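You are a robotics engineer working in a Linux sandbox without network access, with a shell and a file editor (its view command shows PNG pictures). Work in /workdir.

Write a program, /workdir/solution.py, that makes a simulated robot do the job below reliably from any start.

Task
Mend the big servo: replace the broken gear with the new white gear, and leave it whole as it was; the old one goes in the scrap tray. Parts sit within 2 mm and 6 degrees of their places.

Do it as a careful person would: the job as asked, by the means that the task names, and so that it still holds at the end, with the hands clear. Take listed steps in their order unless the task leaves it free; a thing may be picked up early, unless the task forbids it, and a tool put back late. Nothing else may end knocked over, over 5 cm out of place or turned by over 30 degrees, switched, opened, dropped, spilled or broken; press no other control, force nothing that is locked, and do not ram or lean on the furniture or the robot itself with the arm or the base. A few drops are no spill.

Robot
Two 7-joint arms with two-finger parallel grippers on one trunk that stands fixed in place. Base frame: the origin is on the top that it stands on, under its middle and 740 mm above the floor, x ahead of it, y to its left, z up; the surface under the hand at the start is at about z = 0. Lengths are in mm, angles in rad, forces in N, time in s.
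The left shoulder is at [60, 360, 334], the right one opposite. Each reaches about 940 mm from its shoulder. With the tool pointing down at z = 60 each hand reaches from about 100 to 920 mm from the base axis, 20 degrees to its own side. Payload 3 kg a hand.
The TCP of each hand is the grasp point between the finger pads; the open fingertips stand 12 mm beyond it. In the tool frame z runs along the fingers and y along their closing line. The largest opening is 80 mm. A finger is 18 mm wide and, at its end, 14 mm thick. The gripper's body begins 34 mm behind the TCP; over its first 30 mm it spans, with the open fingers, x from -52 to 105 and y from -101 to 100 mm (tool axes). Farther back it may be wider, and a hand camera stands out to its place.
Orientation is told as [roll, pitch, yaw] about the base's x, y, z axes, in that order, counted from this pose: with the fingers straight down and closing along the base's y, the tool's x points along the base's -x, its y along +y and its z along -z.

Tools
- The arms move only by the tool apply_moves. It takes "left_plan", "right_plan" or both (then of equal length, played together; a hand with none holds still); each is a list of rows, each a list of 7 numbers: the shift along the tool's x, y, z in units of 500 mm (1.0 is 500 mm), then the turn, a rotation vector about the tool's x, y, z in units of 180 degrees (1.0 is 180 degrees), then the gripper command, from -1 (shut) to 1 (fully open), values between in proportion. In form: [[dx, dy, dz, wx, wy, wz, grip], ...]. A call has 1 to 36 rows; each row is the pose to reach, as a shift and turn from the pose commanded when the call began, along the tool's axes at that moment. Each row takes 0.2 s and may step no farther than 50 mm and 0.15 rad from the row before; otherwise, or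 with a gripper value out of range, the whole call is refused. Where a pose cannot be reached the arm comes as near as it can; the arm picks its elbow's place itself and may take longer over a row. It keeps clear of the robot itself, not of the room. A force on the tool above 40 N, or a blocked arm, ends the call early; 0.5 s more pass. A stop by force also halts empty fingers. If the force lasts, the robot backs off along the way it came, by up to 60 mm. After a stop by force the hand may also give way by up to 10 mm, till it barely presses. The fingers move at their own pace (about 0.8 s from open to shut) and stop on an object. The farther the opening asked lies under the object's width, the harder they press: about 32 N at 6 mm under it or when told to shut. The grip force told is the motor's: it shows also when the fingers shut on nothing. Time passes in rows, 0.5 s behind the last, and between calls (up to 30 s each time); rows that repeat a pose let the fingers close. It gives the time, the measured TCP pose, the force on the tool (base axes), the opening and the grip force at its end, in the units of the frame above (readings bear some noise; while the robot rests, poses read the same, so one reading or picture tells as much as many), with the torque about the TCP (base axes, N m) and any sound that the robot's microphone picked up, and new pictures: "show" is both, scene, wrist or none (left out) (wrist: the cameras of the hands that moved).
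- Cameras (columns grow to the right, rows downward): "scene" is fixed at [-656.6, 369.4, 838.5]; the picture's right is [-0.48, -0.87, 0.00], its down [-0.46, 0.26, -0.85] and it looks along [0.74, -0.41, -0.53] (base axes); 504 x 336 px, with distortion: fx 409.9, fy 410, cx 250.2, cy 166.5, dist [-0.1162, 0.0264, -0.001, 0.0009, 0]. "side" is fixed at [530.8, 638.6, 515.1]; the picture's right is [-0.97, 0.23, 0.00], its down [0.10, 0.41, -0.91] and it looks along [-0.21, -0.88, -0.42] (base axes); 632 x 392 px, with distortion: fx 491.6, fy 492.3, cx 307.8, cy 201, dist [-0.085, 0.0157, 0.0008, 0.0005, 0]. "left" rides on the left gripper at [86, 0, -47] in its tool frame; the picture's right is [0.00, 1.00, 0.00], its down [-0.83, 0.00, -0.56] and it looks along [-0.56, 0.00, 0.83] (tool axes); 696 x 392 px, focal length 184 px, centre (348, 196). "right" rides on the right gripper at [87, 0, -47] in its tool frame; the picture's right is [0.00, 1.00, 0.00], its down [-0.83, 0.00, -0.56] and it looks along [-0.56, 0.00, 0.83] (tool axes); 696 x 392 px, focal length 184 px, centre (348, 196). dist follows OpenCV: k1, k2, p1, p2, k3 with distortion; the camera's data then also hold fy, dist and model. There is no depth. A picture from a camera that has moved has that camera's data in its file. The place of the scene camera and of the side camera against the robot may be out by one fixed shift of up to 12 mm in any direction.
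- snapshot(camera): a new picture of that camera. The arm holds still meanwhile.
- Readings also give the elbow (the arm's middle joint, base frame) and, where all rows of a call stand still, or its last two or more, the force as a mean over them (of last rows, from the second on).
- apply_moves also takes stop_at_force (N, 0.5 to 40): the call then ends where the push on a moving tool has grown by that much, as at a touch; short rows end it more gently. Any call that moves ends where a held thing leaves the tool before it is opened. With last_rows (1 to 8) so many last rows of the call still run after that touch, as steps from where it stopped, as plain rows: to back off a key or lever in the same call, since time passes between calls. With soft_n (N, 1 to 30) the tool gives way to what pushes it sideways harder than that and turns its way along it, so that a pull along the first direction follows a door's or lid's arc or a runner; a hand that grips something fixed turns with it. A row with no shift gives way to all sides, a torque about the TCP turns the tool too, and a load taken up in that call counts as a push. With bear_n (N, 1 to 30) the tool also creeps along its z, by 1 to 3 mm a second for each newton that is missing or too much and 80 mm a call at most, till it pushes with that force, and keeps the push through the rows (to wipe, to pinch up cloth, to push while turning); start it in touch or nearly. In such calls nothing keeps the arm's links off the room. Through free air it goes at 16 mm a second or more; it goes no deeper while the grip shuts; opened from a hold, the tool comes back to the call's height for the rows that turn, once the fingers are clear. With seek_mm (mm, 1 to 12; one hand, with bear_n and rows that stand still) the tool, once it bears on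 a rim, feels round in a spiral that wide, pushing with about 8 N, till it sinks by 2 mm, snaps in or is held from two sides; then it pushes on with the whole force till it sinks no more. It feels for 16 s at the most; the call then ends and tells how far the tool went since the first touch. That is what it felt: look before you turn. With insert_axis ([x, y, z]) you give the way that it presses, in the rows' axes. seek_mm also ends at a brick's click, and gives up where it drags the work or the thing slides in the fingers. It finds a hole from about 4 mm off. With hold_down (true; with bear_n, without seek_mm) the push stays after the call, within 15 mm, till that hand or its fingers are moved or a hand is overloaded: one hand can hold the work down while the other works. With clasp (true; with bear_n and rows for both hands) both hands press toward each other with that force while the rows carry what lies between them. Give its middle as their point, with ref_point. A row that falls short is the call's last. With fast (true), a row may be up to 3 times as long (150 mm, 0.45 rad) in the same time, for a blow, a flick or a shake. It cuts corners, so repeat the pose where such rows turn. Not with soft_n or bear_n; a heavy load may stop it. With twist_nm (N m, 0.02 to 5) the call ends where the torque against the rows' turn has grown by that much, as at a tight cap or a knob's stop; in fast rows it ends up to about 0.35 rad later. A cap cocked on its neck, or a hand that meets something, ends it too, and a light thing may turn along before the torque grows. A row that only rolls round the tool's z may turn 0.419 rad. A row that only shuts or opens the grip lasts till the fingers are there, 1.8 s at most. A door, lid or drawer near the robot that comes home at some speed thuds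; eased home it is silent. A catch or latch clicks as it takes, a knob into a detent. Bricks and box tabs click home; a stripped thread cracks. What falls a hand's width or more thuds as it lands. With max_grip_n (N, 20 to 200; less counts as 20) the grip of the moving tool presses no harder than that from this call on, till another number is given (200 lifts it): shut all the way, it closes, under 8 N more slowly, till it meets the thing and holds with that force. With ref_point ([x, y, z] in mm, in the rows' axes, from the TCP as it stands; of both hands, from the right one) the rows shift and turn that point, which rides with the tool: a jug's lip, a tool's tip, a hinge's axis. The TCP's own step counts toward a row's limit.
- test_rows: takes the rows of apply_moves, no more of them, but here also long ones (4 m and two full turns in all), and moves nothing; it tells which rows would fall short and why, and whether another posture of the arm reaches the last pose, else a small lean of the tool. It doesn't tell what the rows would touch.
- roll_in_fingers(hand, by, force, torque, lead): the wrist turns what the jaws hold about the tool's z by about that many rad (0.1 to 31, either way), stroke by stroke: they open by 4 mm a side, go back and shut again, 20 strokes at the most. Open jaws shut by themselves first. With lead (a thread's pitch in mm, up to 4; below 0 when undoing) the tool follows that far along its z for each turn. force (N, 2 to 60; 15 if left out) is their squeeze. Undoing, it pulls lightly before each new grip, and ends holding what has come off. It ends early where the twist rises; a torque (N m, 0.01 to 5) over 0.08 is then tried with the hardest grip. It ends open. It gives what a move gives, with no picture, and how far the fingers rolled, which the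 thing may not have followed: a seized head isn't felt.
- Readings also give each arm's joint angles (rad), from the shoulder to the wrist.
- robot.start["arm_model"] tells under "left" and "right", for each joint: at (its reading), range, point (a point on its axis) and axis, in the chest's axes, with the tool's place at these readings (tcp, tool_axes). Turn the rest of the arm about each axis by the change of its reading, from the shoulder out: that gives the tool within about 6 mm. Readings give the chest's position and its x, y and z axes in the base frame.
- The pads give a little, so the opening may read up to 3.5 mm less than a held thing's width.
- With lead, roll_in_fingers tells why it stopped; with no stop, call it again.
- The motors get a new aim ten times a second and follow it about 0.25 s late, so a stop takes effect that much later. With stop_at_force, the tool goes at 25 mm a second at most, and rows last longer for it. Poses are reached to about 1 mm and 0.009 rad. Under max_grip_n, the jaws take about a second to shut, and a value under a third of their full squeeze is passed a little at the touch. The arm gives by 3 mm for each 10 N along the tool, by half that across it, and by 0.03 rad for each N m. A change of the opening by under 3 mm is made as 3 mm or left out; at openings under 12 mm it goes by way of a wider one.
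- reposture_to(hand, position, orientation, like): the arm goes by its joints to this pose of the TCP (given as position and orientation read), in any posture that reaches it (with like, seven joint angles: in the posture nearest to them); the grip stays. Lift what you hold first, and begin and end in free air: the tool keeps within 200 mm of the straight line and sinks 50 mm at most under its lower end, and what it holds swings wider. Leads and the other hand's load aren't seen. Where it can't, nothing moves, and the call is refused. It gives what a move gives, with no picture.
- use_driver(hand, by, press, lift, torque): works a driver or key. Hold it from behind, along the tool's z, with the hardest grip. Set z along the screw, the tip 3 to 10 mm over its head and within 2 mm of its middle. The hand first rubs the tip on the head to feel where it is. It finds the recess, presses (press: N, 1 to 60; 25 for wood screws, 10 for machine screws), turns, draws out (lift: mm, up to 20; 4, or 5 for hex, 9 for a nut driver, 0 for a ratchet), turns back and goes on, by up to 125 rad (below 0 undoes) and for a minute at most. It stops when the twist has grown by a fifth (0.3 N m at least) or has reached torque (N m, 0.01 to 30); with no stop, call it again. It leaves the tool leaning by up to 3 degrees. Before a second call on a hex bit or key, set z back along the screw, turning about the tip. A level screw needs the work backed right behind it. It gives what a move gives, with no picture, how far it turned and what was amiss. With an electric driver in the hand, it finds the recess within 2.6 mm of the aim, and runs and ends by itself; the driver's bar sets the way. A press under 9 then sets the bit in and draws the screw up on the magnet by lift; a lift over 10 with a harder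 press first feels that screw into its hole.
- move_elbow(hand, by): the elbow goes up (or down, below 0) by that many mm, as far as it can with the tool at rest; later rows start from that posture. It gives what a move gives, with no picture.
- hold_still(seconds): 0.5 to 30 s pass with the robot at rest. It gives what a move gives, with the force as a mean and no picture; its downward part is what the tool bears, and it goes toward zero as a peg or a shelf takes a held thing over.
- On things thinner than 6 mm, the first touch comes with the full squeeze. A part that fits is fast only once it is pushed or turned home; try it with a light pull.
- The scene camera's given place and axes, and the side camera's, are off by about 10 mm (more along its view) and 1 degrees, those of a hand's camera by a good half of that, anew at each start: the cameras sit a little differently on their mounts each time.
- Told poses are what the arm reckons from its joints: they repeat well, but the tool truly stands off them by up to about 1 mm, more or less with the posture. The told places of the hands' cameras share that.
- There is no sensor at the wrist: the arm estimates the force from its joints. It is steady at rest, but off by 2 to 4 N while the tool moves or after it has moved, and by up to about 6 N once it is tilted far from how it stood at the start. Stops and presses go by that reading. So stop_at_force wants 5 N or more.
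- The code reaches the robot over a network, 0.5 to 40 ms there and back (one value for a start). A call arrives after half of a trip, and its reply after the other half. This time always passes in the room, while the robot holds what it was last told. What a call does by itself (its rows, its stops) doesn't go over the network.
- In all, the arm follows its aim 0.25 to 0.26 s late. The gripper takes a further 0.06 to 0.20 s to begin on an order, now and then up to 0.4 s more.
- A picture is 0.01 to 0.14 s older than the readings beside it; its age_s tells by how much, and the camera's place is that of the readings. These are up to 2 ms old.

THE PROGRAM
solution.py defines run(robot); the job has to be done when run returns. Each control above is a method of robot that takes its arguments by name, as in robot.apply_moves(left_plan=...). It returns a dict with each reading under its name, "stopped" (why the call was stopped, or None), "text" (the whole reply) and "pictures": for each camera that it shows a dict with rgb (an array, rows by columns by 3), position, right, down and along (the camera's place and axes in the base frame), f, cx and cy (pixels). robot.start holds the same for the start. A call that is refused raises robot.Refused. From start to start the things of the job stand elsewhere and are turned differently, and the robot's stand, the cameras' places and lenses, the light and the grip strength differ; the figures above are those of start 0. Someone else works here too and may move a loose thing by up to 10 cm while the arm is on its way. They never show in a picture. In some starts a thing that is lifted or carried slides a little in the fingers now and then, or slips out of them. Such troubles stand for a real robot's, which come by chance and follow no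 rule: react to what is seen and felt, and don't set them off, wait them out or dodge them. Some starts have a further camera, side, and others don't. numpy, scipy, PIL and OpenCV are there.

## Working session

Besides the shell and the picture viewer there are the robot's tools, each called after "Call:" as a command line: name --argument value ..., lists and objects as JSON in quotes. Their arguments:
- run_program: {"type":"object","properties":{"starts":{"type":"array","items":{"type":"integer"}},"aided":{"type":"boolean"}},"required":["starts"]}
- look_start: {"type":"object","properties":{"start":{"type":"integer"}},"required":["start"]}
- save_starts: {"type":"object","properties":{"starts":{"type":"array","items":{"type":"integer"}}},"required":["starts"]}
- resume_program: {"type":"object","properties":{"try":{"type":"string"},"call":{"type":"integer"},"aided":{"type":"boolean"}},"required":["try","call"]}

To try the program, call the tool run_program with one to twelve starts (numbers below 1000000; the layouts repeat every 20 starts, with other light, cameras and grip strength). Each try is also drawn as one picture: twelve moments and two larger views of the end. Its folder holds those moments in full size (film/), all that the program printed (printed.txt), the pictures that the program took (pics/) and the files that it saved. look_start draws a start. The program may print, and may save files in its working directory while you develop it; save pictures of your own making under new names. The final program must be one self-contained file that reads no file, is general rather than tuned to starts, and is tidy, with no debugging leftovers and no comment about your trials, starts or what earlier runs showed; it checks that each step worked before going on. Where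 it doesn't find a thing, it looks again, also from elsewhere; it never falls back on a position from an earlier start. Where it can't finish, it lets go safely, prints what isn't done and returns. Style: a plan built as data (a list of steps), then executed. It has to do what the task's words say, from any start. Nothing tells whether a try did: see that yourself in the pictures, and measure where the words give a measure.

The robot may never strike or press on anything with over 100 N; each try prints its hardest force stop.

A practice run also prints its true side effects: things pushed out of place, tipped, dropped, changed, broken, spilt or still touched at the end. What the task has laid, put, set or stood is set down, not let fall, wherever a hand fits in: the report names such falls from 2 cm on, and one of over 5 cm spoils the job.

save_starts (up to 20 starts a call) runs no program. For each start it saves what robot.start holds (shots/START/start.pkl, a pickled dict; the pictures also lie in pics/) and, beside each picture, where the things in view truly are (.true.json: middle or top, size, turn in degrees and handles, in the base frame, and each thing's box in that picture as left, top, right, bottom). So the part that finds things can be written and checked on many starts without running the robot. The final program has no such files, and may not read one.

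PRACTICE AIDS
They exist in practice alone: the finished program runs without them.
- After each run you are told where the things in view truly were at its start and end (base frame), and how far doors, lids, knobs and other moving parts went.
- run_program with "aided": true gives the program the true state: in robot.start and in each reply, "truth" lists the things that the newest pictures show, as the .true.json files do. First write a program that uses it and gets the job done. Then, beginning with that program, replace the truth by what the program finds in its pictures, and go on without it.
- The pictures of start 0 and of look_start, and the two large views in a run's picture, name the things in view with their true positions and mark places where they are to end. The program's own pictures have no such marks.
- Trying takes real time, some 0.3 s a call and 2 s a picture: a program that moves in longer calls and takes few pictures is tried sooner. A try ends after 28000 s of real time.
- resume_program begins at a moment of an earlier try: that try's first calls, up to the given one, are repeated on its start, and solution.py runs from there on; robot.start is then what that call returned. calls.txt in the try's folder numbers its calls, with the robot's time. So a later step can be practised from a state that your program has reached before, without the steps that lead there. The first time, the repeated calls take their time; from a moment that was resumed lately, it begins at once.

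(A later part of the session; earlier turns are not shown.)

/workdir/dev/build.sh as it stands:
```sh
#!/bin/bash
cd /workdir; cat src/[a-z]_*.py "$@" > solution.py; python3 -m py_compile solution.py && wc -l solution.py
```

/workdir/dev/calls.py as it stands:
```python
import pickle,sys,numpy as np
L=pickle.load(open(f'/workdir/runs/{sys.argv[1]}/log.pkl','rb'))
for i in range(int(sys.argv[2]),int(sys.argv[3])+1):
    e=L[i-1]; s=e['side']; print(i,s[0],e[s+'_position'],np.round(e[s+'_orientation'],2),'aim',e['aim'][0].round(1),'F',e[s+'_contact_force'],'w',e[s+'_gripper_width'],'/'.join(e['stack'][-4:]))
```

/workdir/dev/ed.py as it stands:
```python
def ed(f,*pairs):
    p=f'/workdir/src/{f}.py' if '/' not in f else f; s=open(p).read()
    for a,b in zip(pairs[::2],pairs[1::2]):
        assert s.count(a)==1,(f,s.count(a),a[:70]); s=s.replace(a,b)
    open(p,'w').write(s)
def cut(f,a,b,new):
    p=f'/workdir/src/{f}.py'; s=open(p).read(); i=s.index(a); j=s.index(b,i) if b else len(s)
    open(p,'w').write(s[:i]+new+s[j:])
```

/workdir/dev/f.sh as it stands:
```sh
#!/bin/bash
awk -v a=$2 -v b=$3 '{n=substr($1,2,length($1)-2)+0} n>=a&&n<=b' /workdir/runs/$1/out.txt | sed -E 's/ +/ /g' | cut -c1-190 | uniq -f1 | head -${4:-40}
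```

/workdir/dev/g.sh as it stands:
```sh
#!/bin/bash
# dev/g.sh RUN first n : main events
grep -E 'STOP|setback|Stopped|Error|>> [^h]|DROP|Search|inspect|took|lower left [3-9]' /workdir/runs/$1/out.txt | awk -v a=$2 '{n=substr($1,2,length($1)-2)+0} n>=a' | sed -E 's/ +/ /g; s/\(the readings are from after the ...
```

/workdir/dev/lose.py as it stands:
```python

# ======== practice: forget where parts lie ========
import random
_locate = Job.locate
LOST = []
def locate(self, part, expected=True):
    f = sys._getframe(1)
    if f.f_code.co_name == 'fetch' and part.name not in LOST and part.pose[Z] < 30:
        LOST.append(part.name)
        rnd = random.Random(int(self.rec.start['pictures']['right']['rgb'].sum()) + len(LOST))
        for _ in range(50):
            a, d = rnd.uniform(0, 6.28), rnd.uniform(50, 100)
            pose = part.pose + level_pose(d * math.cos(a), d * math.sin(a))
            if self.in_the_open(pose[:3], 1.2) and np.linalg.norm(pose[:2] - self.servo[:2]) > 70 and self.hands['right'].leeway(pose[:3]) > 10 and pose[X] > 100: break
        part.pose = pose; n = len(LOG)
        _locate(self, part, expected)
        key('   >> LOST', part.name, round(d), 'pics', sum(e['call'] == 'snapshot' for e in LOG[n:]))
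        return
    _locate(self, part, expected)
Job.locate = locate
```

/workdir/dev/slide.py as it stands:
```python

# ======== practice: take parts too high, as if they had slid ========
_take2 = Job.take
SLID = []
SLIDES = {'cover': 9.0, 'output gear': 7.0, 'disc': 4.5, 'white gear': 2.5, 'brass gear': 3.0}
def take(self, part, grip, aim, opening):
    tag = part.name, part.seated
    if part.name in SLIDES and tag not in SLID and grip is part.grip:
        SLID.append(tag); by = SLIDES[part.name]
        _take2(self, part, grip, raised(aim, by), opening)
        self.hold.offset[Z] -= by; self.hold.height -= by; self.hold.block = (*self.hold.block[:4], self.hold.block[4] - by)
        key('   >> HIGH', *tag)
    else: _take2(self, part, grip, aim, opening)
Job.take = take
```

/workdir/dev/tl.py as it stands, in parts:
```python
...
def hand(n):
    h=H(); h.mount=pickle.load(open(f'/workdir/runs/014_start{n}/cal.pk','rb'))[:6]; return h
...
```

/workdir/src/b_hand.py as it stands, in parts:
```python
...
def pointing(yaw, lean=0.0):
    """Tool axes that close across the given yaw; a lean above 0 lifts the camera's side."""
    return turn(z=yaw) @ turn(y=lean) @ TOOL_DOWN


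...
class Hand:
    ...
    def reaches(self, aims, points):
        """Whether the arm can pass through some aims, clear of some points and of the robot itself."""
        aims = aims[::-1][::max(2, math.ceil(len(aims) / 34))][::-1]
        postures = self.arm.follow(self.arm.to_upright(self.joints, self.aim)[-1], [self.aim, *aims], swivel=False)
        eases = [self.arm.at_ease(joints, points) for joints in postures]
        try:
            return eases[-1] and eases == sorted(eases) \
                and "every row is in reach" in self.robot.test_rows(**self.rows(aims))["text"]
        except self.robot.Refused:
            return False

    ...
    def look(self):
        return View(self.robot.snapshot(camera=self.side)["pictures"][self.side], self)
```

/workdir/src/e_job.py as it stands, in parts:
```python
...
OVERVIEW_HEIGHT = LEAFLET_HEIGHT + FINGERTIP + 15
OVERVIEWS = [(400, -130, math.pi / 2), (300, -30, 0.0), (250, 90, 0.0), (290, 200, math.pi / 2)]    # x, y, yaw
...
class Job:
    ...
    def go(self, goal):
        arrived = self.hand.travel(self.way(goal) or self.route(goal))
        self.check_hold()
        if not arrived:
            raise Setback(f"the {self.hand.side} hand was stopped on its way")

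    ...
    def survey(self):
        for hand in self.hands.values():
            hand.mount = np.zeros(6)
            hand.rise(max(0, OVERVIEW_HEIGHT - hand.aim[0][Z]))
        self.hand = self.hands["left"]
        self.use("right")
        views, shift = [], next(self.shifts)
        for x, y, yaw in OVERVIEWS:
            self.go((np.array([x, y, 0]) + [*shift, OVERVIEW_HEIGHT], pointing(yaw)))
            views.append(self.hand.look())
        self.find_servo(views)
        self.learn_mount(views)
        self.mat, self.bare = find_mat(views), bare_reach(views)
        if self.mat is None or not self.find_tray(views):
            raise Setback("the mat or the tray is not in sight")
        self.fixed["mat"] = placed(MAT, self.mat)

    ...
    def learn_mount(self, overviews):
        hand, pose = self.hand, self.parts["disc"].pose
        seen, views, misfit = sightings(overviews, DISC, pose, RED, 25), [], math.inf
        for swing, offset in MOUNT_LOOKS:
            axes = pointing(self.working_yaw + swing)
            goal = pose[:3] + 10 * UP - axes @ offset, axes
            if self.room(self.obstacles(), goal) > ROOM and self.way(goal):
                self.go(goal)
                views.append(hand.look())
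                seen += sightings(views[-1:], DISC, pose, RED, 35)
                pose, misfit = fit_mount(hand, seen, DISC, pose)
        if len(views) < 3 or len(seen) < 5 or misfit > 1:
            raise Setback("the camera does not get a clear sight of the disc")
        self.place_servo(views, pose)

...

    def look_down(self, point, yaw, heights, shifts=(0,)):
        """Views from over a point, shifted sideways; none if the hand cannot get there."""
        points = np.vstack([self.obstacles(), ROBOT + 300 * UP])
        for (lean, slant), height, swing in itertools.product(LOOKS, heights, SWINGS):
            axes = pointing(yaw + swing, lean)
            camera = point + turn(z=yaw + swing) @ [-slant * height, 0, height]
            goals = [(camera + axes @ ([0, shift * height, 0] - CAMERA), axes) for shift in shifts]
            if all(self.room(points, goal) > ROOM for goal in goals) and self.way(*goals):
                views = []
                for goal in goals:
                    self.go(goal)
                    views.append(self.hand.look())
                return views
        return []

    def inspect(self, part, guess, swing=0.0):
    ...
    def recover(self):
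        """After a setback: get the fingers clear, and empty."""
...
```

```bash
cd /workdir; for s in 270 271; do echo == $s; grep -E 'STOP|setback|Stopped|Error|>> [^h]|MOVED|SLID|Search|inspect|lower left [3-9]' runs/047_start$s/out.txt | grep -v bearing | awk -v a=$((s==270?300:400)) '{n=substr($1,2,length($1)-2)+0} n>=a' | sed -E 's/ +/ /g' | cut -c1-150 | head -24; done;  dev/g.sh 047_start272 0 100 | grep -E 'setback|lower|HIGH' | cut -c1-70
```

```text
== 270
[311] inspect broken gear True (317.6 -39.4 3.9 | 0 0 22.4) true (318 -39 4 | 0 -159)
[312] MOVED brass gear [280.0, 120.0, 5.0] -> [275.0, 42.0, 5.0] tilt 0 tcp [250.4, 194.0, 63.7] put_on/fetch/locate/inspect/look_down/go/travel/play
[315] inspect white gear True (182.9 217.0 6.5 | 0 0 90.1) true (183 217 6 | 0 -105)
[333] >> HIGH white gear False
[362] inspect brass gear False guess (281.0 120.5 0.0 | 0 0 -149.8) true (275 42 0 | 0 27)
[373] inspect brass gear False guess (63.0 265.0 8.0 | 0 0 -149.8) true (275 42 0 | 0 27)
[374] >> right hand out of reach, approached as far as the arm can: row 2 (row 2: the arm would meet the robot's body; short by 9.0 mm and 0.0 rad)
[374] setback: the right hand was stopped on its way
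[381] inspect brass gear False guess (281.0 120.5 0.0 | 0 0 -149.8) true (275 42 0 | 0 27)
[392] inspect brass gear False guess (63.1 265.5 8.0 | 0 0 -149.8) true (275 42 0 | 0 27)
[393] >> right hand out of reach, approached as far as the arm can: row 2 (row 2: the arm would meet the robot's body; short by 9.0 mm and 0.0 rad)
[393] setback: the right hand was stopped on its way
[399] inspect brass gear False guess (281.0 120.5 0.0 | 0 0 -149.8) true (275 42 0 | 0 27)
[410] inspect brass gear False guess (63.1 265.4 8.0 | 0 0 -149.8) true (275 42 0 | 0 27)
[411] >> right hand out of reach, approached as far as the arm can: row 2 (row 2: the arm would meet the robot's body; short by 9.0 mm and 0.0 rad)
[411] setback: the right hand was stopped on its way
[417] inspect brass gear False guess (281.0 120.5 0.0 | 0 0 -149.8) true (275 42 0 | 0 27)
[428] inspect brass gear False guess (62.9 265.4 8.0 | 0 0 -149.8) true (275 42 0 | 0 27)
[429] >> right hand out of reach, approached as far as the arm can: row 2 (row 2: the arm would meet the robot's body; short by 8.0 mm and 0.0 rad)
[429] setback: the right hand was stopped on its way
[435] inspect brass gear False guess (281.0 120.5 0.0 | 0 0 -149.8) true (275 42 0 | 0 27)
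[445] inspect brass gear False guess (236.8 100.9 56.0 | 0 0 -149.8) true (275 42 0 | 0 27)
[455] inspect brass gear False guess (63.6 265.5 8.0 | 0 0 -149.8) true (275 42 0 | 0 27)
[456] >> right hand out of reach, approached as far as the arm can: row 2 (row 2: the arm would meet the robot's body; short by 9.0 mm and 0.0 rad)
== 271
[409] inspect output gear True (200.3 -60.1 0.0 | 0 0 90.1) true (200 -61 0 | 0 -90)
[423] setback: the fingers missed the output gear
[431] inspect output gear True (199.8 -60.0 -0.2 | 0 0 90.1) true (200 -61 0 | 0 -90)
[465] MOVED gear cover [40.0, 180.0, 15.0] -> [-32.0, 173.0, 15.0] tilt 0 tcp [67.1, 116.9, 70.4] put_on/fetch/locate/inspect/look_down/go/travel/play
[468] inspect cover False guess (40.4 163.1 1.4 | 0 0 90.3) true (-32 156 0 | 0 -89)
[478] inspect cover False guess (-35.0 158.4 0.0 | 0 0 90.3) true (-32 156 0 | 0 -89)
[515] inspect cover False guess (272.0 42.7 40.0 | 0 0 90.3) true (-32 156 0 | 0 -89)
[518] >> Search cover 140 False
[533] inspect cover False guess (255.6 41.0 0.0 | 0 0 90.3) true (-32 156 0 | 0 -89)
[539] inspect cover False guess (-32.7 155.7 0.0 | 0 0 90.3) true (-32 156 0 | 0 -89)
[563] inspect cover False guess (266.0 34.7 48.0 | 0 0 90.3) true (-32 156 0 | 0 -89)
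[590] inspect cover False guess (228.4 103.1 0.0 | 0 0 90.3) true (-32 156 0 | 0 -89)
[626] inspect cover False guess (332.0 195.1 8.0 | 0 0 90.3) true (-32 156 0 | 0 -89)
[634] inspect cover False guess (239.9 -14.9 24.0 | 0 0 90.3) true (-32 156 0 | 0 -89)
[656] >> Search cover 280 False
[656] Stopped: the cover is not to be seen lying flat anywhere. Not done: put the cover back; put the disc back; see that the broken gear is still in 
[56] >> HIGH disc True
[64] lower left 4.5 [ 440. -260. 18.2] [ 0. -0.4 1.2]
[89] >> HIGH cover True
[94] lower left 8.7 [139.9 119.6 32.7] [-2. 0.9 0.5]
[94] setback: something is in the way of the cover
[102] lower left 8.6 [119.9 159.6 32.6] [-0.4 -0.4 1.4]
[130] >> HIGH cover False
[135] lower left 9.7 [119.8 160.4 33.9] [-0.5 -0.2 3. ]
[135] setback: something is in the way of the cover
[142] lower left 9.7 [220. -79.6 34. ] [-1.2 -1.6 2.5]
[199] setback: the fingers missed the output gear
[248] >> HIGH brass gear True
[256] lower left 3.0 [ 480.1 -300. 20.9] [ 0.2 -0.8 -0.5]
[358] >> HIGH white gear False
[405] >> HIGH brass gear False
[451] setback: the fingers missed the output gear
[581] >> HIGH disc False
[590] lower left 3.7 [252.6 32.6 98.2] [0.3 1.5 1.2]
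[602] lower left 3.7 [253.1 33.8 98.1] [-1.1 0. 1.3]
```

```bash
cd /workdir; dev/f.sh 047_start270 362 376 20; python3 dev/calls.py 047_start270 363 377; dev/f.sh 047_start271 466 480 12; python3 dev/calls.py 047_start271 474 478; cat dev/state.py
```

```text
[362] inspect brass gear False guess (281.0 120.5 0.0 | 0 0 -149.8) true (275 42 0 | 0 27)
[368] test 13 (row 4: the arm would meet the robot's body
[368] test 21 (row 19: the arm would meet the robot's body
[368] test 11 (row 5: the arm would meet the robot's body
[368] test 18 (row 18: the arm would meet the robot's body
[368] test 12 (row 5: the arm would meet the robot's body
[368] test 18 (row 17: the arm would meet the other arm
[373] inspect brass gear False guess (63.0 265.0 8.0 | 0 0 -149.8) true (275 42 0 | 0 27)
[373] test 10 (row 1: the arm would meet the robot's body
[374] >> right hand out of reach, approached as far as the arm can: row 2 (row 2: the arm would meet the robot's body; short by 9.0 mm and 0.0 rad)
[374] setback: the right hand was stopped on its way
363 r [281.1, 185.8, 63.3] [0.   0.   1.57] aim [230.1 170.2  58. ] F [-1.0, 2.0, 0.2] w 80.0 look_down/go/travel/play
364 r [281.1, 185.8, 63.3] [0.   0.   1.57] aim [280.8 185.5  63. ] F [-1.0, 2.0, 0.2] w 80.0 locate/search/look_down/look
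365 r [280.4, 255.1, 63.3] [0.   0.   1.57] aim [280.8 185.5  63. ] F [-0.7, -0.8, 0.2] w 80.0 look_down/go/travel/play
366 r [280.4, 255.1, 63.3] [0.   0.   1.57] aim [280.8 255.5  63. ] F [-0.7, -0.8, 0.2] w 80.0 locate/search/look_down/look
367 r [211.1, 185.4, 63.6] [0.   0.   1.57] aim [280.8 255.5  63. ] F [-0.5, 0.6, -0.8] w 80.0 look_down/go/travel/play
368 r [211.1, 185.4, 63.6] [0.   0.   1.57] aim [210.8 185.5  63. ] F [-0.5, 0.6, -0.8] w 80.0 locate/search/look_down/look
369 r [150.8, 185.4, 63.5] [-0.    0.17 -0.17] aim [210.8 185.5  63. ] F [1.5, 0.0, 0.0] w 80.0 look_down/go/travel/play
370 r [138.8, 184.4, 105.1] [ 0.    0.2  -0.51] aim [150.9 185.1  63. ] F [0.5, 0.8, 0.8] w 80.0 look_down/go/travel/play
371 r [138.8, 184.4, 105.1] [ 0.    0.2  -0.51] aim [139.1 184.2 104.7] F [0.5, 0.8, 0.8] w 80.0 search/inspect/look_down/look
372 r [171.7, 241.5, 104.7] [ 0.    0.2  -0.51] aim [139.1 184.2 104.7] F [-0.1, 0.7, 0.3] w 80.0 look_down/go/travel/play
373 r [171.7, 241.5, 104.7] [ 0.    0.2  -0.51] aim [171.5 241.7 104.7] F [-0.1, 0.7, 0.3] w 80.0 search/inspect/look_down/look
374 r [180.9, 225.3, 86.0] [ 0.    0.2  -0.51] aim [171.5 241.7 104.7] F [-0.7, 0.8, -0.1] w 80.0 look_down/go/travel/play
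375 r [179.5, 225.2, 126.0] [ 0.    0.2  -0.51] aim [180.9 225.3  86. ] F [0.1, 0.3, -1.0] w 80.0 recover/rise/move/play
376 r [180.5, 225.0, 126.5] [ 0.    0.2  -0.51] aim [180.9 225.3 126. ] F [0.2, 1.8, -0.1] w 80.0 recover/raise_elbow
377 r [240.2, 202.4, 58.0] [-0.    0.06  1.25] aim [180.9 225.3 126. ] F [1.0, 0.3, -0.2] w 80.0 look_down/go/travel/play
[468] inspect cover False guess (40.4 163.1 1.4 | 0 0 90.3) true (-32 156 0 | 0 -89)
[472] test 4 (row 4: the arm would meet the robot's body
[472] test 14 (row 14: the arm would meet the robot's body
[472] test 14 (row 5: the arm would meet the other arm
[472] test 26 (row 22: the arm would meet the robot's body
[472] test 4 (row 4: the arm would meet the robot's body
[472] test 14 (row 14: the arm would meet the robot's body
[472] test 4 (row 3: the arm would meet the robot's body
[472] test 14 (row 14: the arm would meet the robot's body
[472] test 15 (row 5: the arm would meet the other arm
[472] test 28 (row 23: the arm would meet the robot's body
[472] test 4 (row 3: the arm would meet the robot's body
474 r [125.1, 183.3, 46.9] [ 0.    0.2  -0.53] aim [125.  183.7  46.7] F [0.9, -1.3, 0.2] w 80.0 locate/search/look_down/look
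475 r [175.3, 160.5, 63.2] [ 0.    0.   -0.03] aim [125.  183.7  46.7] F [1.1, 0.4, -0.4] w 80.0 look_down/go/travel/play
476 r [175.3, 160.5, 63.2] [ 0.    0.   -0.03] aim [175.4 161.2  63. ] F [1.1, 0.4, -0.4] w 80.0 locate/search/look_down/look
477 r [110.2, 157.9, 62.8] [ 0.   -0.    1.57] aim [175.4 161.2  63. ] F [2.0, -1.0, 0.2] w 80.0 look_down/go/travel/play
478 r [110.2, 157.9, 62.8] [ 0.   -0.    1.57] aim [110.4 158.1  63. ] F [2.0, -1.0, 0.2] w 80.0 locate/search/look_down/look
import pickle,time,glob,sys
exec(open('/workdir/dev/lg.py').read()); exec(open('/workdir/src/e_job.py').read())
def state(run,i):
    L=pickle.load(open(f'/workdir/runs/{run}/log.pkl','rb'))
    class Rb:
        start=pickle.load(open(f"/workdir/shots/{int(run.split('start')[1])%20}/start.pkl",'rb')); Refused=KeyError
        def test_rows(s,**k): return {'text':'every row is in reach'}
    j=Job(Rb()); V=[]
    for v in pics(run):
        V.append(v)
        if len(V)==4: break
    e=L[i-1]
    for v in V: v.hand=j.hand
    j.hand.mount=e['mount'] if e['side']=='right' else L[45]['mount']
    j.place_leaflet(V); j.servo=e['homes']['cover']*[1,1,0,1,1,1]; j.fixed['servo']=placed(CASE,j.servo); j.working_yaw=j.hand.across(j.servo)
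    j.mat,j.bare=find_mat(V),bare_reach(V); j.fixed['mat']=placed(MAT,j.mat); j.find_tray(V)
    for k,p in j.parts.items(): p.home,p.pose=e['homes'][k],e['poses'][k]; p.seated=p.pose is not None and p.pose[2]>40
    for h in j.hands.values(): h.reply=e; h.aim=h.position,h.axes
    j.V=V; return j
```

```bash
cd /workdir; cat > /tmp/p8.py <<'E'
exec(open('dev/ed.py').read())
ed('e_job','''                views = []
                for goal in goals:
                    self.go(goal)
                    views.append(self.hand.look())
                return views
        return []
''','''                try:
                    return [self.look_from(goal) for goal in goals]
                except Setback:
                    if self.hand.reply["stopped"]:
                        raise
                    self.recover()  # the arm only fell short; another aim may do
        return []
''','''    def look_down(self, point''','''    def look_from(self, aim):
        self.go(aim)
        return self.hand.look()

    def look_down(self, point''',
'''        views, shift = [], next(self.shifts)
        for x, y, yaw in OVERVIEWS:
            self.go((np.array([x, y, 0]) + [*shift, OVERVIEW_HEIGHT], pointing(yaw)))
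            views.append(self.hand.look())
''','''        shift = np.array([*next(self.shifts), OVERVIEW_HEIGHT])
        views = [self.look_from((shift + [x, y, 0], pointing(yaw))) for x, y, yaw in OVERVIEWS]
''','''                self.go(goal)
                views.append(hand.look())
''','''                views.append(self.look_from(goal))
''')
ed('b_hand','aims[::-1][::max(2, math.ceil(len(aims) / 34))][::-1]','aims[::-1][::math.ceil(len(aims) / 34)][::-1]')
E
python3 /tmp/p8.py; dev/build.sh dev/hooks.py dev/lose.py
```

```text
1468 solution.py
```

Call:
run_program --starts '[273,274,275,276,277,278,279,280,282,285,289,290]' --aided true

```text
start 273: the program ran to its end; ended at 705 s after 729 calls; force stops 1, the hardest at 40 N; side effects: none; picture: runs/048_start273/film.png
truly, at the start (base frame, mm): white gear middle [233.0, 222.0, 15.0], turned -77.0 degrees; gear cover middle [253.0, 50.0, 63.0], turned -90.0 degrees; servo disc middle [253.0, 33.0, 84.0], turned -90.0 degrees; scrap tray top [188.0, -119.0, 4.0], turned -80.0 degrees; servo leaflet middle [534.0, 105.0, 133.0], turned -105.0 degrees; number six rib middle [487.0, 483.0, 18.0], turned -180.0 degrees; number three rib middle [454.0, 476.0, 18.0], turned 180.0 degrees; number eight rib middle [421.0, 487.0, 18.0], turned -180.0 degrees; number one rib middle [388.0, 471.0, 18.0], turned 180.0 degrees
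truly, at the end (base frame, mm): white gear middle [253.0, 33.0, 58.0], turned -78.0 degrees; gear cover middle [253.0, 50.0, 63.0], turned -90.0 degrees; servo disc middle [253.0, 33.0, 84.0], turned -89.0 degrees; broken gear middle [187.0, -120.0, 9.0], turned -170.0 degrees; scrap tray top [188.0, -119.0, 4.0], turned -80.0 degrees
calls 565 cpu 17 setbacks 1 | [565] The servo is mended.

start 274: the program ran to its end; ended at 625 s after 674 calls; force stops 1, the hardest at 40 N; side effects: none; picture: runs/048_start274/film.png
truly, at the start (base frame, mm): white gear middle [267.0, 232.0, 11.0], turned -102.0 degrees; gear cover middle [253.0, 50.0, 63.0], turned -90.0 degrees; servo disc middle [253.0, 33.0, 84.0], turned -90.0 degrees; scrap tray top [256.0, -114.0, 4.0], turned -64.0 degrees; number six rib middle [487.0, 483.0, 18.0], turned -180.0 degrees; number three rib middle [454.0, 476.0, 18.0], turned -180.0 degrees; number eight rib middle [421.0, 487.0, 18.0], turned -180.0 degrees; number one rib middle [388.0, 472.0, 18.0], turned -180.0 degrees; servo leaflet middle [509.0, 36.0, 133.0], turned -96.0 degrees; number five rib middle [355.0, 481.0, 18.0], turned -180.0 degrees; number nine rib middle [322.0, 490.0, 18.0], turned -180.0 degrees; number two rib middle [289.0, 474.0, 18.0], turned -180.0 degrees; number seven rib middle [256.0, 485.0, 18.0], turned -180.0 degrees
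truly, at the end (base frame, mm): white gear middle [253.0, 33.0, 58.0], turned -42.0 degrees; gear cover middle [253.0, 50.0, 63.0], turned -90.0 degrees; servo disc middle [253.0, 33.0, 84.0], turned -90.0 degrees; broken gear middle [258.0, -114.0, 9.0], turned 26.0 degrees; scrap tray top [256.0, -114.0, 4.0], turned -64.0 degrees
calls 518 cpu 15 setbacks 1 | [518] The servo is mended.

start 275: the program ran to its end; ended at 664 s after 697 calls; force stops 0; side effects: none; picture: runs/048_start275/film.png
truly, at the start (base frame, mm): white gear middle [243.0, 225.0, 15.0], turned -57.0 degrees; gear cover middle [253.0, 50.0, 63.0], turned -90.0 degrees; servo disc middle [253.0, 33.0, 84.0], turned -90.0 degrees; scrap tray top [241.0, -187.0, 4.0], turned -91.0 degrees; servo leaflet middle [517.0, -39.0, 133.0], turned -101.0 degrees; number three rib middle [454.0, 476.0, 18.0], turned 180.0 degrees; number six rib middle [487.0, 483.0, 18.0], turned -180.0 degrees; number one rib middle [388.0, 471.0, 18.0], turned 180.0 degrees; number eight rib middle [421.0, 487.0, 18.0], turned -180.0 degrees; number five rib middle [355.0, 480.0, 18.0], turned -180.0 degrees; number nine rib middle [322.0, 489.0, 18.0], turned -180.0 degrees; number two rib middle [289.0, 474.0, 18.0], turned -180.0 degrees
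truly, at the end (base frame, mm): white gear middle [253.0, 33.0, 58.0], turned -58.0 degrees; gear cover middle [253.0, 50.0, 63.0], turned -90.0 degrees; servo disc middle [253.0, 33.0, 84.0], turned -90.0 degrees; broken gear middle [241.0, -188.0, 9.0], turned 178.0 degrees; scrap tray top [241.0, -187.0, 4.0], turned -91.0 degrees
calls 541 cpu 17 setbacks 0 | [541] The servo is mended.

start 276: the program ran to its end; ended at 692 s after 707 calls; force stops 0; side effects: none; picture: runs/048_start276/film.png
truly, at the start (base frame, mm): white gear middle [273.0, 236.0, 16.0], turned -88.0 degrees; gear cover middle [253.0, 50.0, 63.0], turned -90.0 degrees; servo disc middle [253.0, 33.0, 84.0], turned -90.0 degrees; scrap tray top [275.0, -108.0, 4.0], turned 162.0 degrees; servo leaflet middle [477.0, 5.0, 133.0], turned -98.0 degrees; number six rib middle [487.0, 483.0, 18.0], turned -180.0 degrees; number three rib middle [454.0, 476.0, 18.0], turned 180.0 degrees; number eight rib middle [421.0, 487.0, 18.0], turned -180.0 degrees; number one rib middle [388.0, 471.0, 18.0], turned 180.0 degrees; number five rib middle [355.0, 480.0, 18.0], turned -180.0 degrees
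truly, at the end (base frame, mm): white gear middle [253.0, 33.0, 58.0], turned -96.0 degrees; gear cover middle [253.0, 50.0, 63.0], turned -90.0 degrees; servo disc middle [253.0, 33.0, 84.0], turned -90.0 degrees; scrap tray top [275.0, -108.0, 4.0], turned 162.0 degrees
calls 537 cpu 18 setbacks 0 | [537] The servo is mended.

start 277: the program ran to its end; ended at 393 s after 394 calls; force stops 6, the hardest at 58 N; side effects: none; picture: runs/048_start277/film.png
truly, at the start (base frame, mm): white gear middle [280.0, 169.0, 11.0], turned -78.0 degrees; gear cover middle [203.0, 0.0, 63.0], turned -90.0 degrees; servo disc middle [203.0, -17.0, 84.0], turned -90.0 degrees; scrap tray top [192.0, -244.0, 4.0], turned -52.0 degrees; servo leaflet middle [471.0, -92.0, 133.0], turned -99.0 degrees; scrap tray middle [192.0, -244.0, 10.0], turned -52.0 degrees
truly, at the end (base frame, mm): black gear middle [203.0, 2.0, 53.0], turned -90.0 degrees; white gear middle [203.0, -17.0, 58.0], turned -62.0 degrees; brass gear middle [281.0, 319.0, 5.0], turned -90.0 degrees; output gear middle [301.0, 19.0, 12.0], turned 2.0 degrees; gear cover middle [400.0, 280.0, 15.0], turned -90.0 degrees; servo disc middle [300.0, -100.0, 5.0], turned 178.0 degrees; broken gear middle [185.0, -249.0, 9.0], turned -143.0 degrees; scrap tray top [192.0, -244.0, 4.0], turned -52.0 degrees
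calls 294 cpu 10 setbacks 6 | [287] Stopped: too many setbacks. Not done: put the brass gear back; put the output gear back; put the cover back; put the disc back; see that the broken gear is still in the tray; clear the hands

start 278: the program ran to its end; ended at 634 s after 654 calls; force stops 0; side effects: none; picture: runs/048_start278/film.png
truly, at the start (base frame, mm): white gear middle [204.0, 194.0, 11.0], turned -99.0 degrees; gear cover middle [203.0, 50.0, 63.0], turned -90.0 degrees; servo disc middle [203.0, 33.0, 84.0], turned -90.0 degrees; scrap tray top [108.0, -119.0, 4.0], turned -59.0 degrees; servo leaflet middle [488.0, -1.0, 133.0], turned -103.0 degrees; number six rib middle [437.0, 483.0, 18.0], turned -180.0 degrees; number three rib middle [404.0, 476.0, 18.0], turned 180.0 degrees; number eight rib middle [371.0, 487.0, 18.0], turned -180.0 degrees; number one rib middle [338.0, 471.0, 18.0], turned 180.0 degrees; number five rib middle [305.0, 480.0, 18.0], turned -180.0 degrees
truly, at the end (base frame, mm): white gear middle [203.0, 33.0, 58.0], turned -39.0 degrees; gear cover middle [203.0, 50.0, 63.0], turned -90.0 degrees; servo disc middle [203.0, 33.0, 84.0], turned -90.0 degrees; broken gear middle [108.0, -119.0, 9.0], turned 166.0 degrees; scrap tray top [108.0, -119.0, 4.0], turned -59.0 degrees
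calls 500 cpu 22 setbacks 0 | [500] The servo is mended.

start 279: the program ran to its end; ended at 587 s after 632 calls; force stops 0; side effects: none; picture: runs/048_start279/film.png
truly, at the start (base frame, mm): white gear middle [259.0, 215.0, 11.0], turned -116.0 degrees; gear cover middle [253.0, 50.0, 63.0], turned -90.0 degrees; servo disc middle [253.0, 33.0, 84.0], turned -90.0 degrees; scrap tray top [293.0, -140.0, 4.0], turned -88.0 degrees; servo leaflet middle [526.0, -80.0, 133.0], turned -77.0 degrees; number six rib middle [487.0, 483.0, 18.0], turned -180.0 degrees; number three rib middle [454.0, 476.0, 18.0], turned 180.0 degrees
truly, at the end (base frame, mm): white gear middle [253.0, 33.0, 58.0], turned -116.0 degrees; gear cover middle [253.0, 50.0, 63.0], turned -90.0 degrees; servo disc middle [253.0, 33.0, 84.0], turned -90.0 degrees; broken gear middle [285.0, -140.0, 9.0], turned 2.0 degrees; scrap tray top [293.0, -140.0, 4.0], turned -88.0 degrees
calls 481 cpu 15 setbacks 0 | [481] The servo is mended.

start 280: the program ran to its end; ended at 728 s after 796 calls; force stops 0; side effects: none; picture: runs/048_start280/film.png
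truly, at the start (base frame, mm): white gear middle [265.0, 83.0, 11.0], turned -77.0 degrees; gear cover middle [253.0, -50.0, 63.0], turned -90.0 degrees; servo disc middle [253.0, -67.0, 84.0], turned -90.0 degrees; scrap tray top [108.0, -111.0, 4.0], turned 113.0 degrees; servo leaflet middle [563.0, -43.0, 133.0], turned -73.0 degrees; number six rib middle [487.0, 383.0, 18.0], turned -180.0 degrees; number three rib middle [454.0, 376.0, 18.0], turned 180.0 degrees; number eight rib middle [421.0, 387.0, 18.0], turned -180.0 degrees; number one rib middle [388.0, 371.0, 18.0], turned 180.0 degrees
truly, at the end (base frame, mm): white gear middle [253.0, -67.0, 58.0], turned -17.0 degrees; gear cover middle [253.0, -50.0, 63.0], turned -90.0 degrees; servo disc middle [253.0, -67.0, 84.0], turned -90.0 degrees; broken gear middle [108.0, -112.0, 9.0], turned 158.0 degrees; scrap tray top [108.0, -111.0, 4.0], turned 113.0 degrees; number six rib middle [487.0, 383.0, 18.0], turned -180.0 degrees; number three rib middle [454.0, 376.0, 18.0], turned 180.0 degrees
calls 626 cpu 19 setbacks 1 | [626] The servo is mended.

start 282: the program ran to its end; ended at 697 s after 739 calls; force stops 0; side effects: none; picture: runs/048_start282/film.png
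truly, at the start (base frame, mm): white gear middle [196.0, 133.0, 16.0], turned -105.0 degrees; gear cover middle [203.0, 0.0, 63.0], turned -90.0 degrees; servo disc middle [203.0, -17.0, 84.0], turned -90.0 degrees; scrap tray top [296.0, 29.0, 4.0], turned -60.0 degrees; servo leaflet middle [520.0, -20.0, 133.0], turned -75.0 degrees; number six rib middle [437.0, 433.0, 18.0], turned -180.0 degrees; number three rib middle [404.0, 426.0, 18.0], turned 180.0 degrees; number eight rib middle [371.0, 437.0, 18.0], turned -180.0 degrees; scrap tray middle [296.0, 29.0, 10.0], turned -60.0 degrees; number one rib middle [338.0, 421.0, 18.0], turned 180.0 degrees
truly, at the end (base frame, mm): white gear middle [203.0, -17.0, 58.0], turned -104.0 degrees; gear cover middle [203.0, 0.0, 63.0], turned -90.0 degrees; servo disc middle [203.0, -17.0, 84.0], turned -89.0 degrees; broken gear middle [303.0, 33.0, 9.0], turned 30.0 degrees; scrap tray top [296.0, 29.0, 4.0], turned -60.0 degrees
calls 571 cpu 19 setbacks 0 | [571] The servo is mended.

start 285: the program ran to its end; ended at 591 s after 628 calls; force stops 0; side effects: none; picture: runs/048_start285/film.png
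truly, at the start (base frame, mm): white gear middle [228.0, 162.0, 11.0], turned -97.0 degrees; gear cover middle [253.0, 0.0, 63.0], turned -90.0 degrees; servo disc middle [253.0, -17.0, 84.0], turned -90.0 degrees; scrap tray top [173.0, -209.0, 4.0], turned -80.0 degrees; servo leaflet middle [531.0, -56.0, 133.0], turned -104.0 degrees; scrap tray middle [173.0, -209.0, 10.0], turned -80.0 degrees
truly, at the end (base frame, mm): white gear middle [253.0, -17.0, 58.0], turned -97.0 degrees; gear cover middle [253.0, 0.0, 63.0], turned -90.0 degrees; servo disc middle [253.0, -17.0, 84.0], turned -90.0 degrees; scrap tray top [173.0, -209.0, 4.0], turned -80.0 degrees; number six rib middle [487.0, 433.0, 18.0], turned -180.0 degrees
calls 479 cpu 19 setbacks 0 | [479] The servo is mended.

start 289: the program ran to its end; ended at 1583 s after 1961 calls; force stops 4, the hardest at 52 N; side effects: none; picture: runs/048_start289/film.png
truly, at the start (base frame, mm): white gear middle [255.0, 143.0, 15.0], turned -65.0 degrees; gear cover middle [203.0, 0.0, 63.0], turned -90.0 degrees; servo disc middle [203.0, -17.0, 84.0], turned -90.0 degrees; scrap tray top [148.0, -212.0, 4.0], turned -78.0 degrees; servo leaflet middle [460.0, -32.0, 133.0], turned -96.0 degrees
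truly, at the end (base frame, mm): black gear middle [203.0, 2.0, 53.0], turned -90.0 degrees; white gear middle [255.0, 143.0, 15.0], turned -65.0 degrees; brass gear middle [203.0, 2.0, 63.0], turned -90.0 degrees; output gear middle [208.0, 83.0, 8.0], turned 118.0 degrees; ball bearing middle [228.0, 84.0, 9.0], turned -77.0 degrees; gear cover middle [80.0, 180.0, 15.0], turned -90.0 degrees; servo disc middle [299.0, -96.0, 5.0], turned 179.0 degrees; broken gear middle [203.0, -17.0, 58.0], turned -90.0 degrees; scrap tray top [148.0, -212.0, 4.0], turned -78.0 degrees; servo leaflet middle [460.0, -32.0, 133.0], turned -96.0 degrees
calls 922 cpu 151 setbacks 4 | [922]    STOP e tool passed its limit at 40 N (the readings are from after the stop) [619.4, 8.2, 262.4] _run_module_as_main/_run_code/run/run/rest/go/travel/play

start 290: the program ran to its end; ended at 643 s after 704 calls; force stops 0; side effects: none; picture: runs/048_start290/film.png
truly, at the start (base frame, mm): white gear middle [182.0, 217.0, 11.0], turned -105.0 degrees; gear cover middle [203.0, 50.0, 63.0], turned -90.0 degrees; servo disc middle [203.0, 33.0, 84.0], turned -90.0 degrees; scrap tray top [310.0, -43.0, 4.0], turned -68.0 degrees; servo leaflet middle [507.0, -69.0, 133.0], turned -96.0 degrees; number six rib middle [437.0, 483.0, 18.0], turned -180.0 degrees; number three rib middle [404.0, 476.0, 18.0], turned -180.0 degrees; number eight rib middle [371.0, 487.0, 18.0], turned -180.0 degrees; number one rib middle [338.0, 472.0, 18.0], turned -180.0 degrees; number five rib middle [305.0, 481.0, 18.0], turned -180.0 degrees; number nine rib middle [272.0, 490.0, 18.0], turned -180.0 degrees; number two rib middle [239.0, 474.0, 18.0], turned -180.0 degrees
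truly, at the end (base frame, mm): white gear middle [203.0, 33.0, 58.0], turned -112.0 degrees; gear cover middle [203.0, 50.0, 63.0], turned -90.0 degrees; servo disc middle [203.0, 33.0, 84.0], turned -90.0 degrees; broken gear middle [317.0, -39.0, 9.0], turned -158.0 degrees; scrap tray top [310.0, -43.0, 4.0], turned -68.0 degrees
calls 511 cpu 18 setbacks 1 | [511] The servo is mended.
```

```bash
cd /workdir; ls runs | tail -20
```

```text
046_start265
046_start266
046_start267
046_start269
047_start268
047_start270
047_start271
047_start272
048_start273
048_start274
048_start275
048_start276
048_start277
048_start278
048_start279
048_start280
048_start282
048_start285
048_start289
048_start290
```

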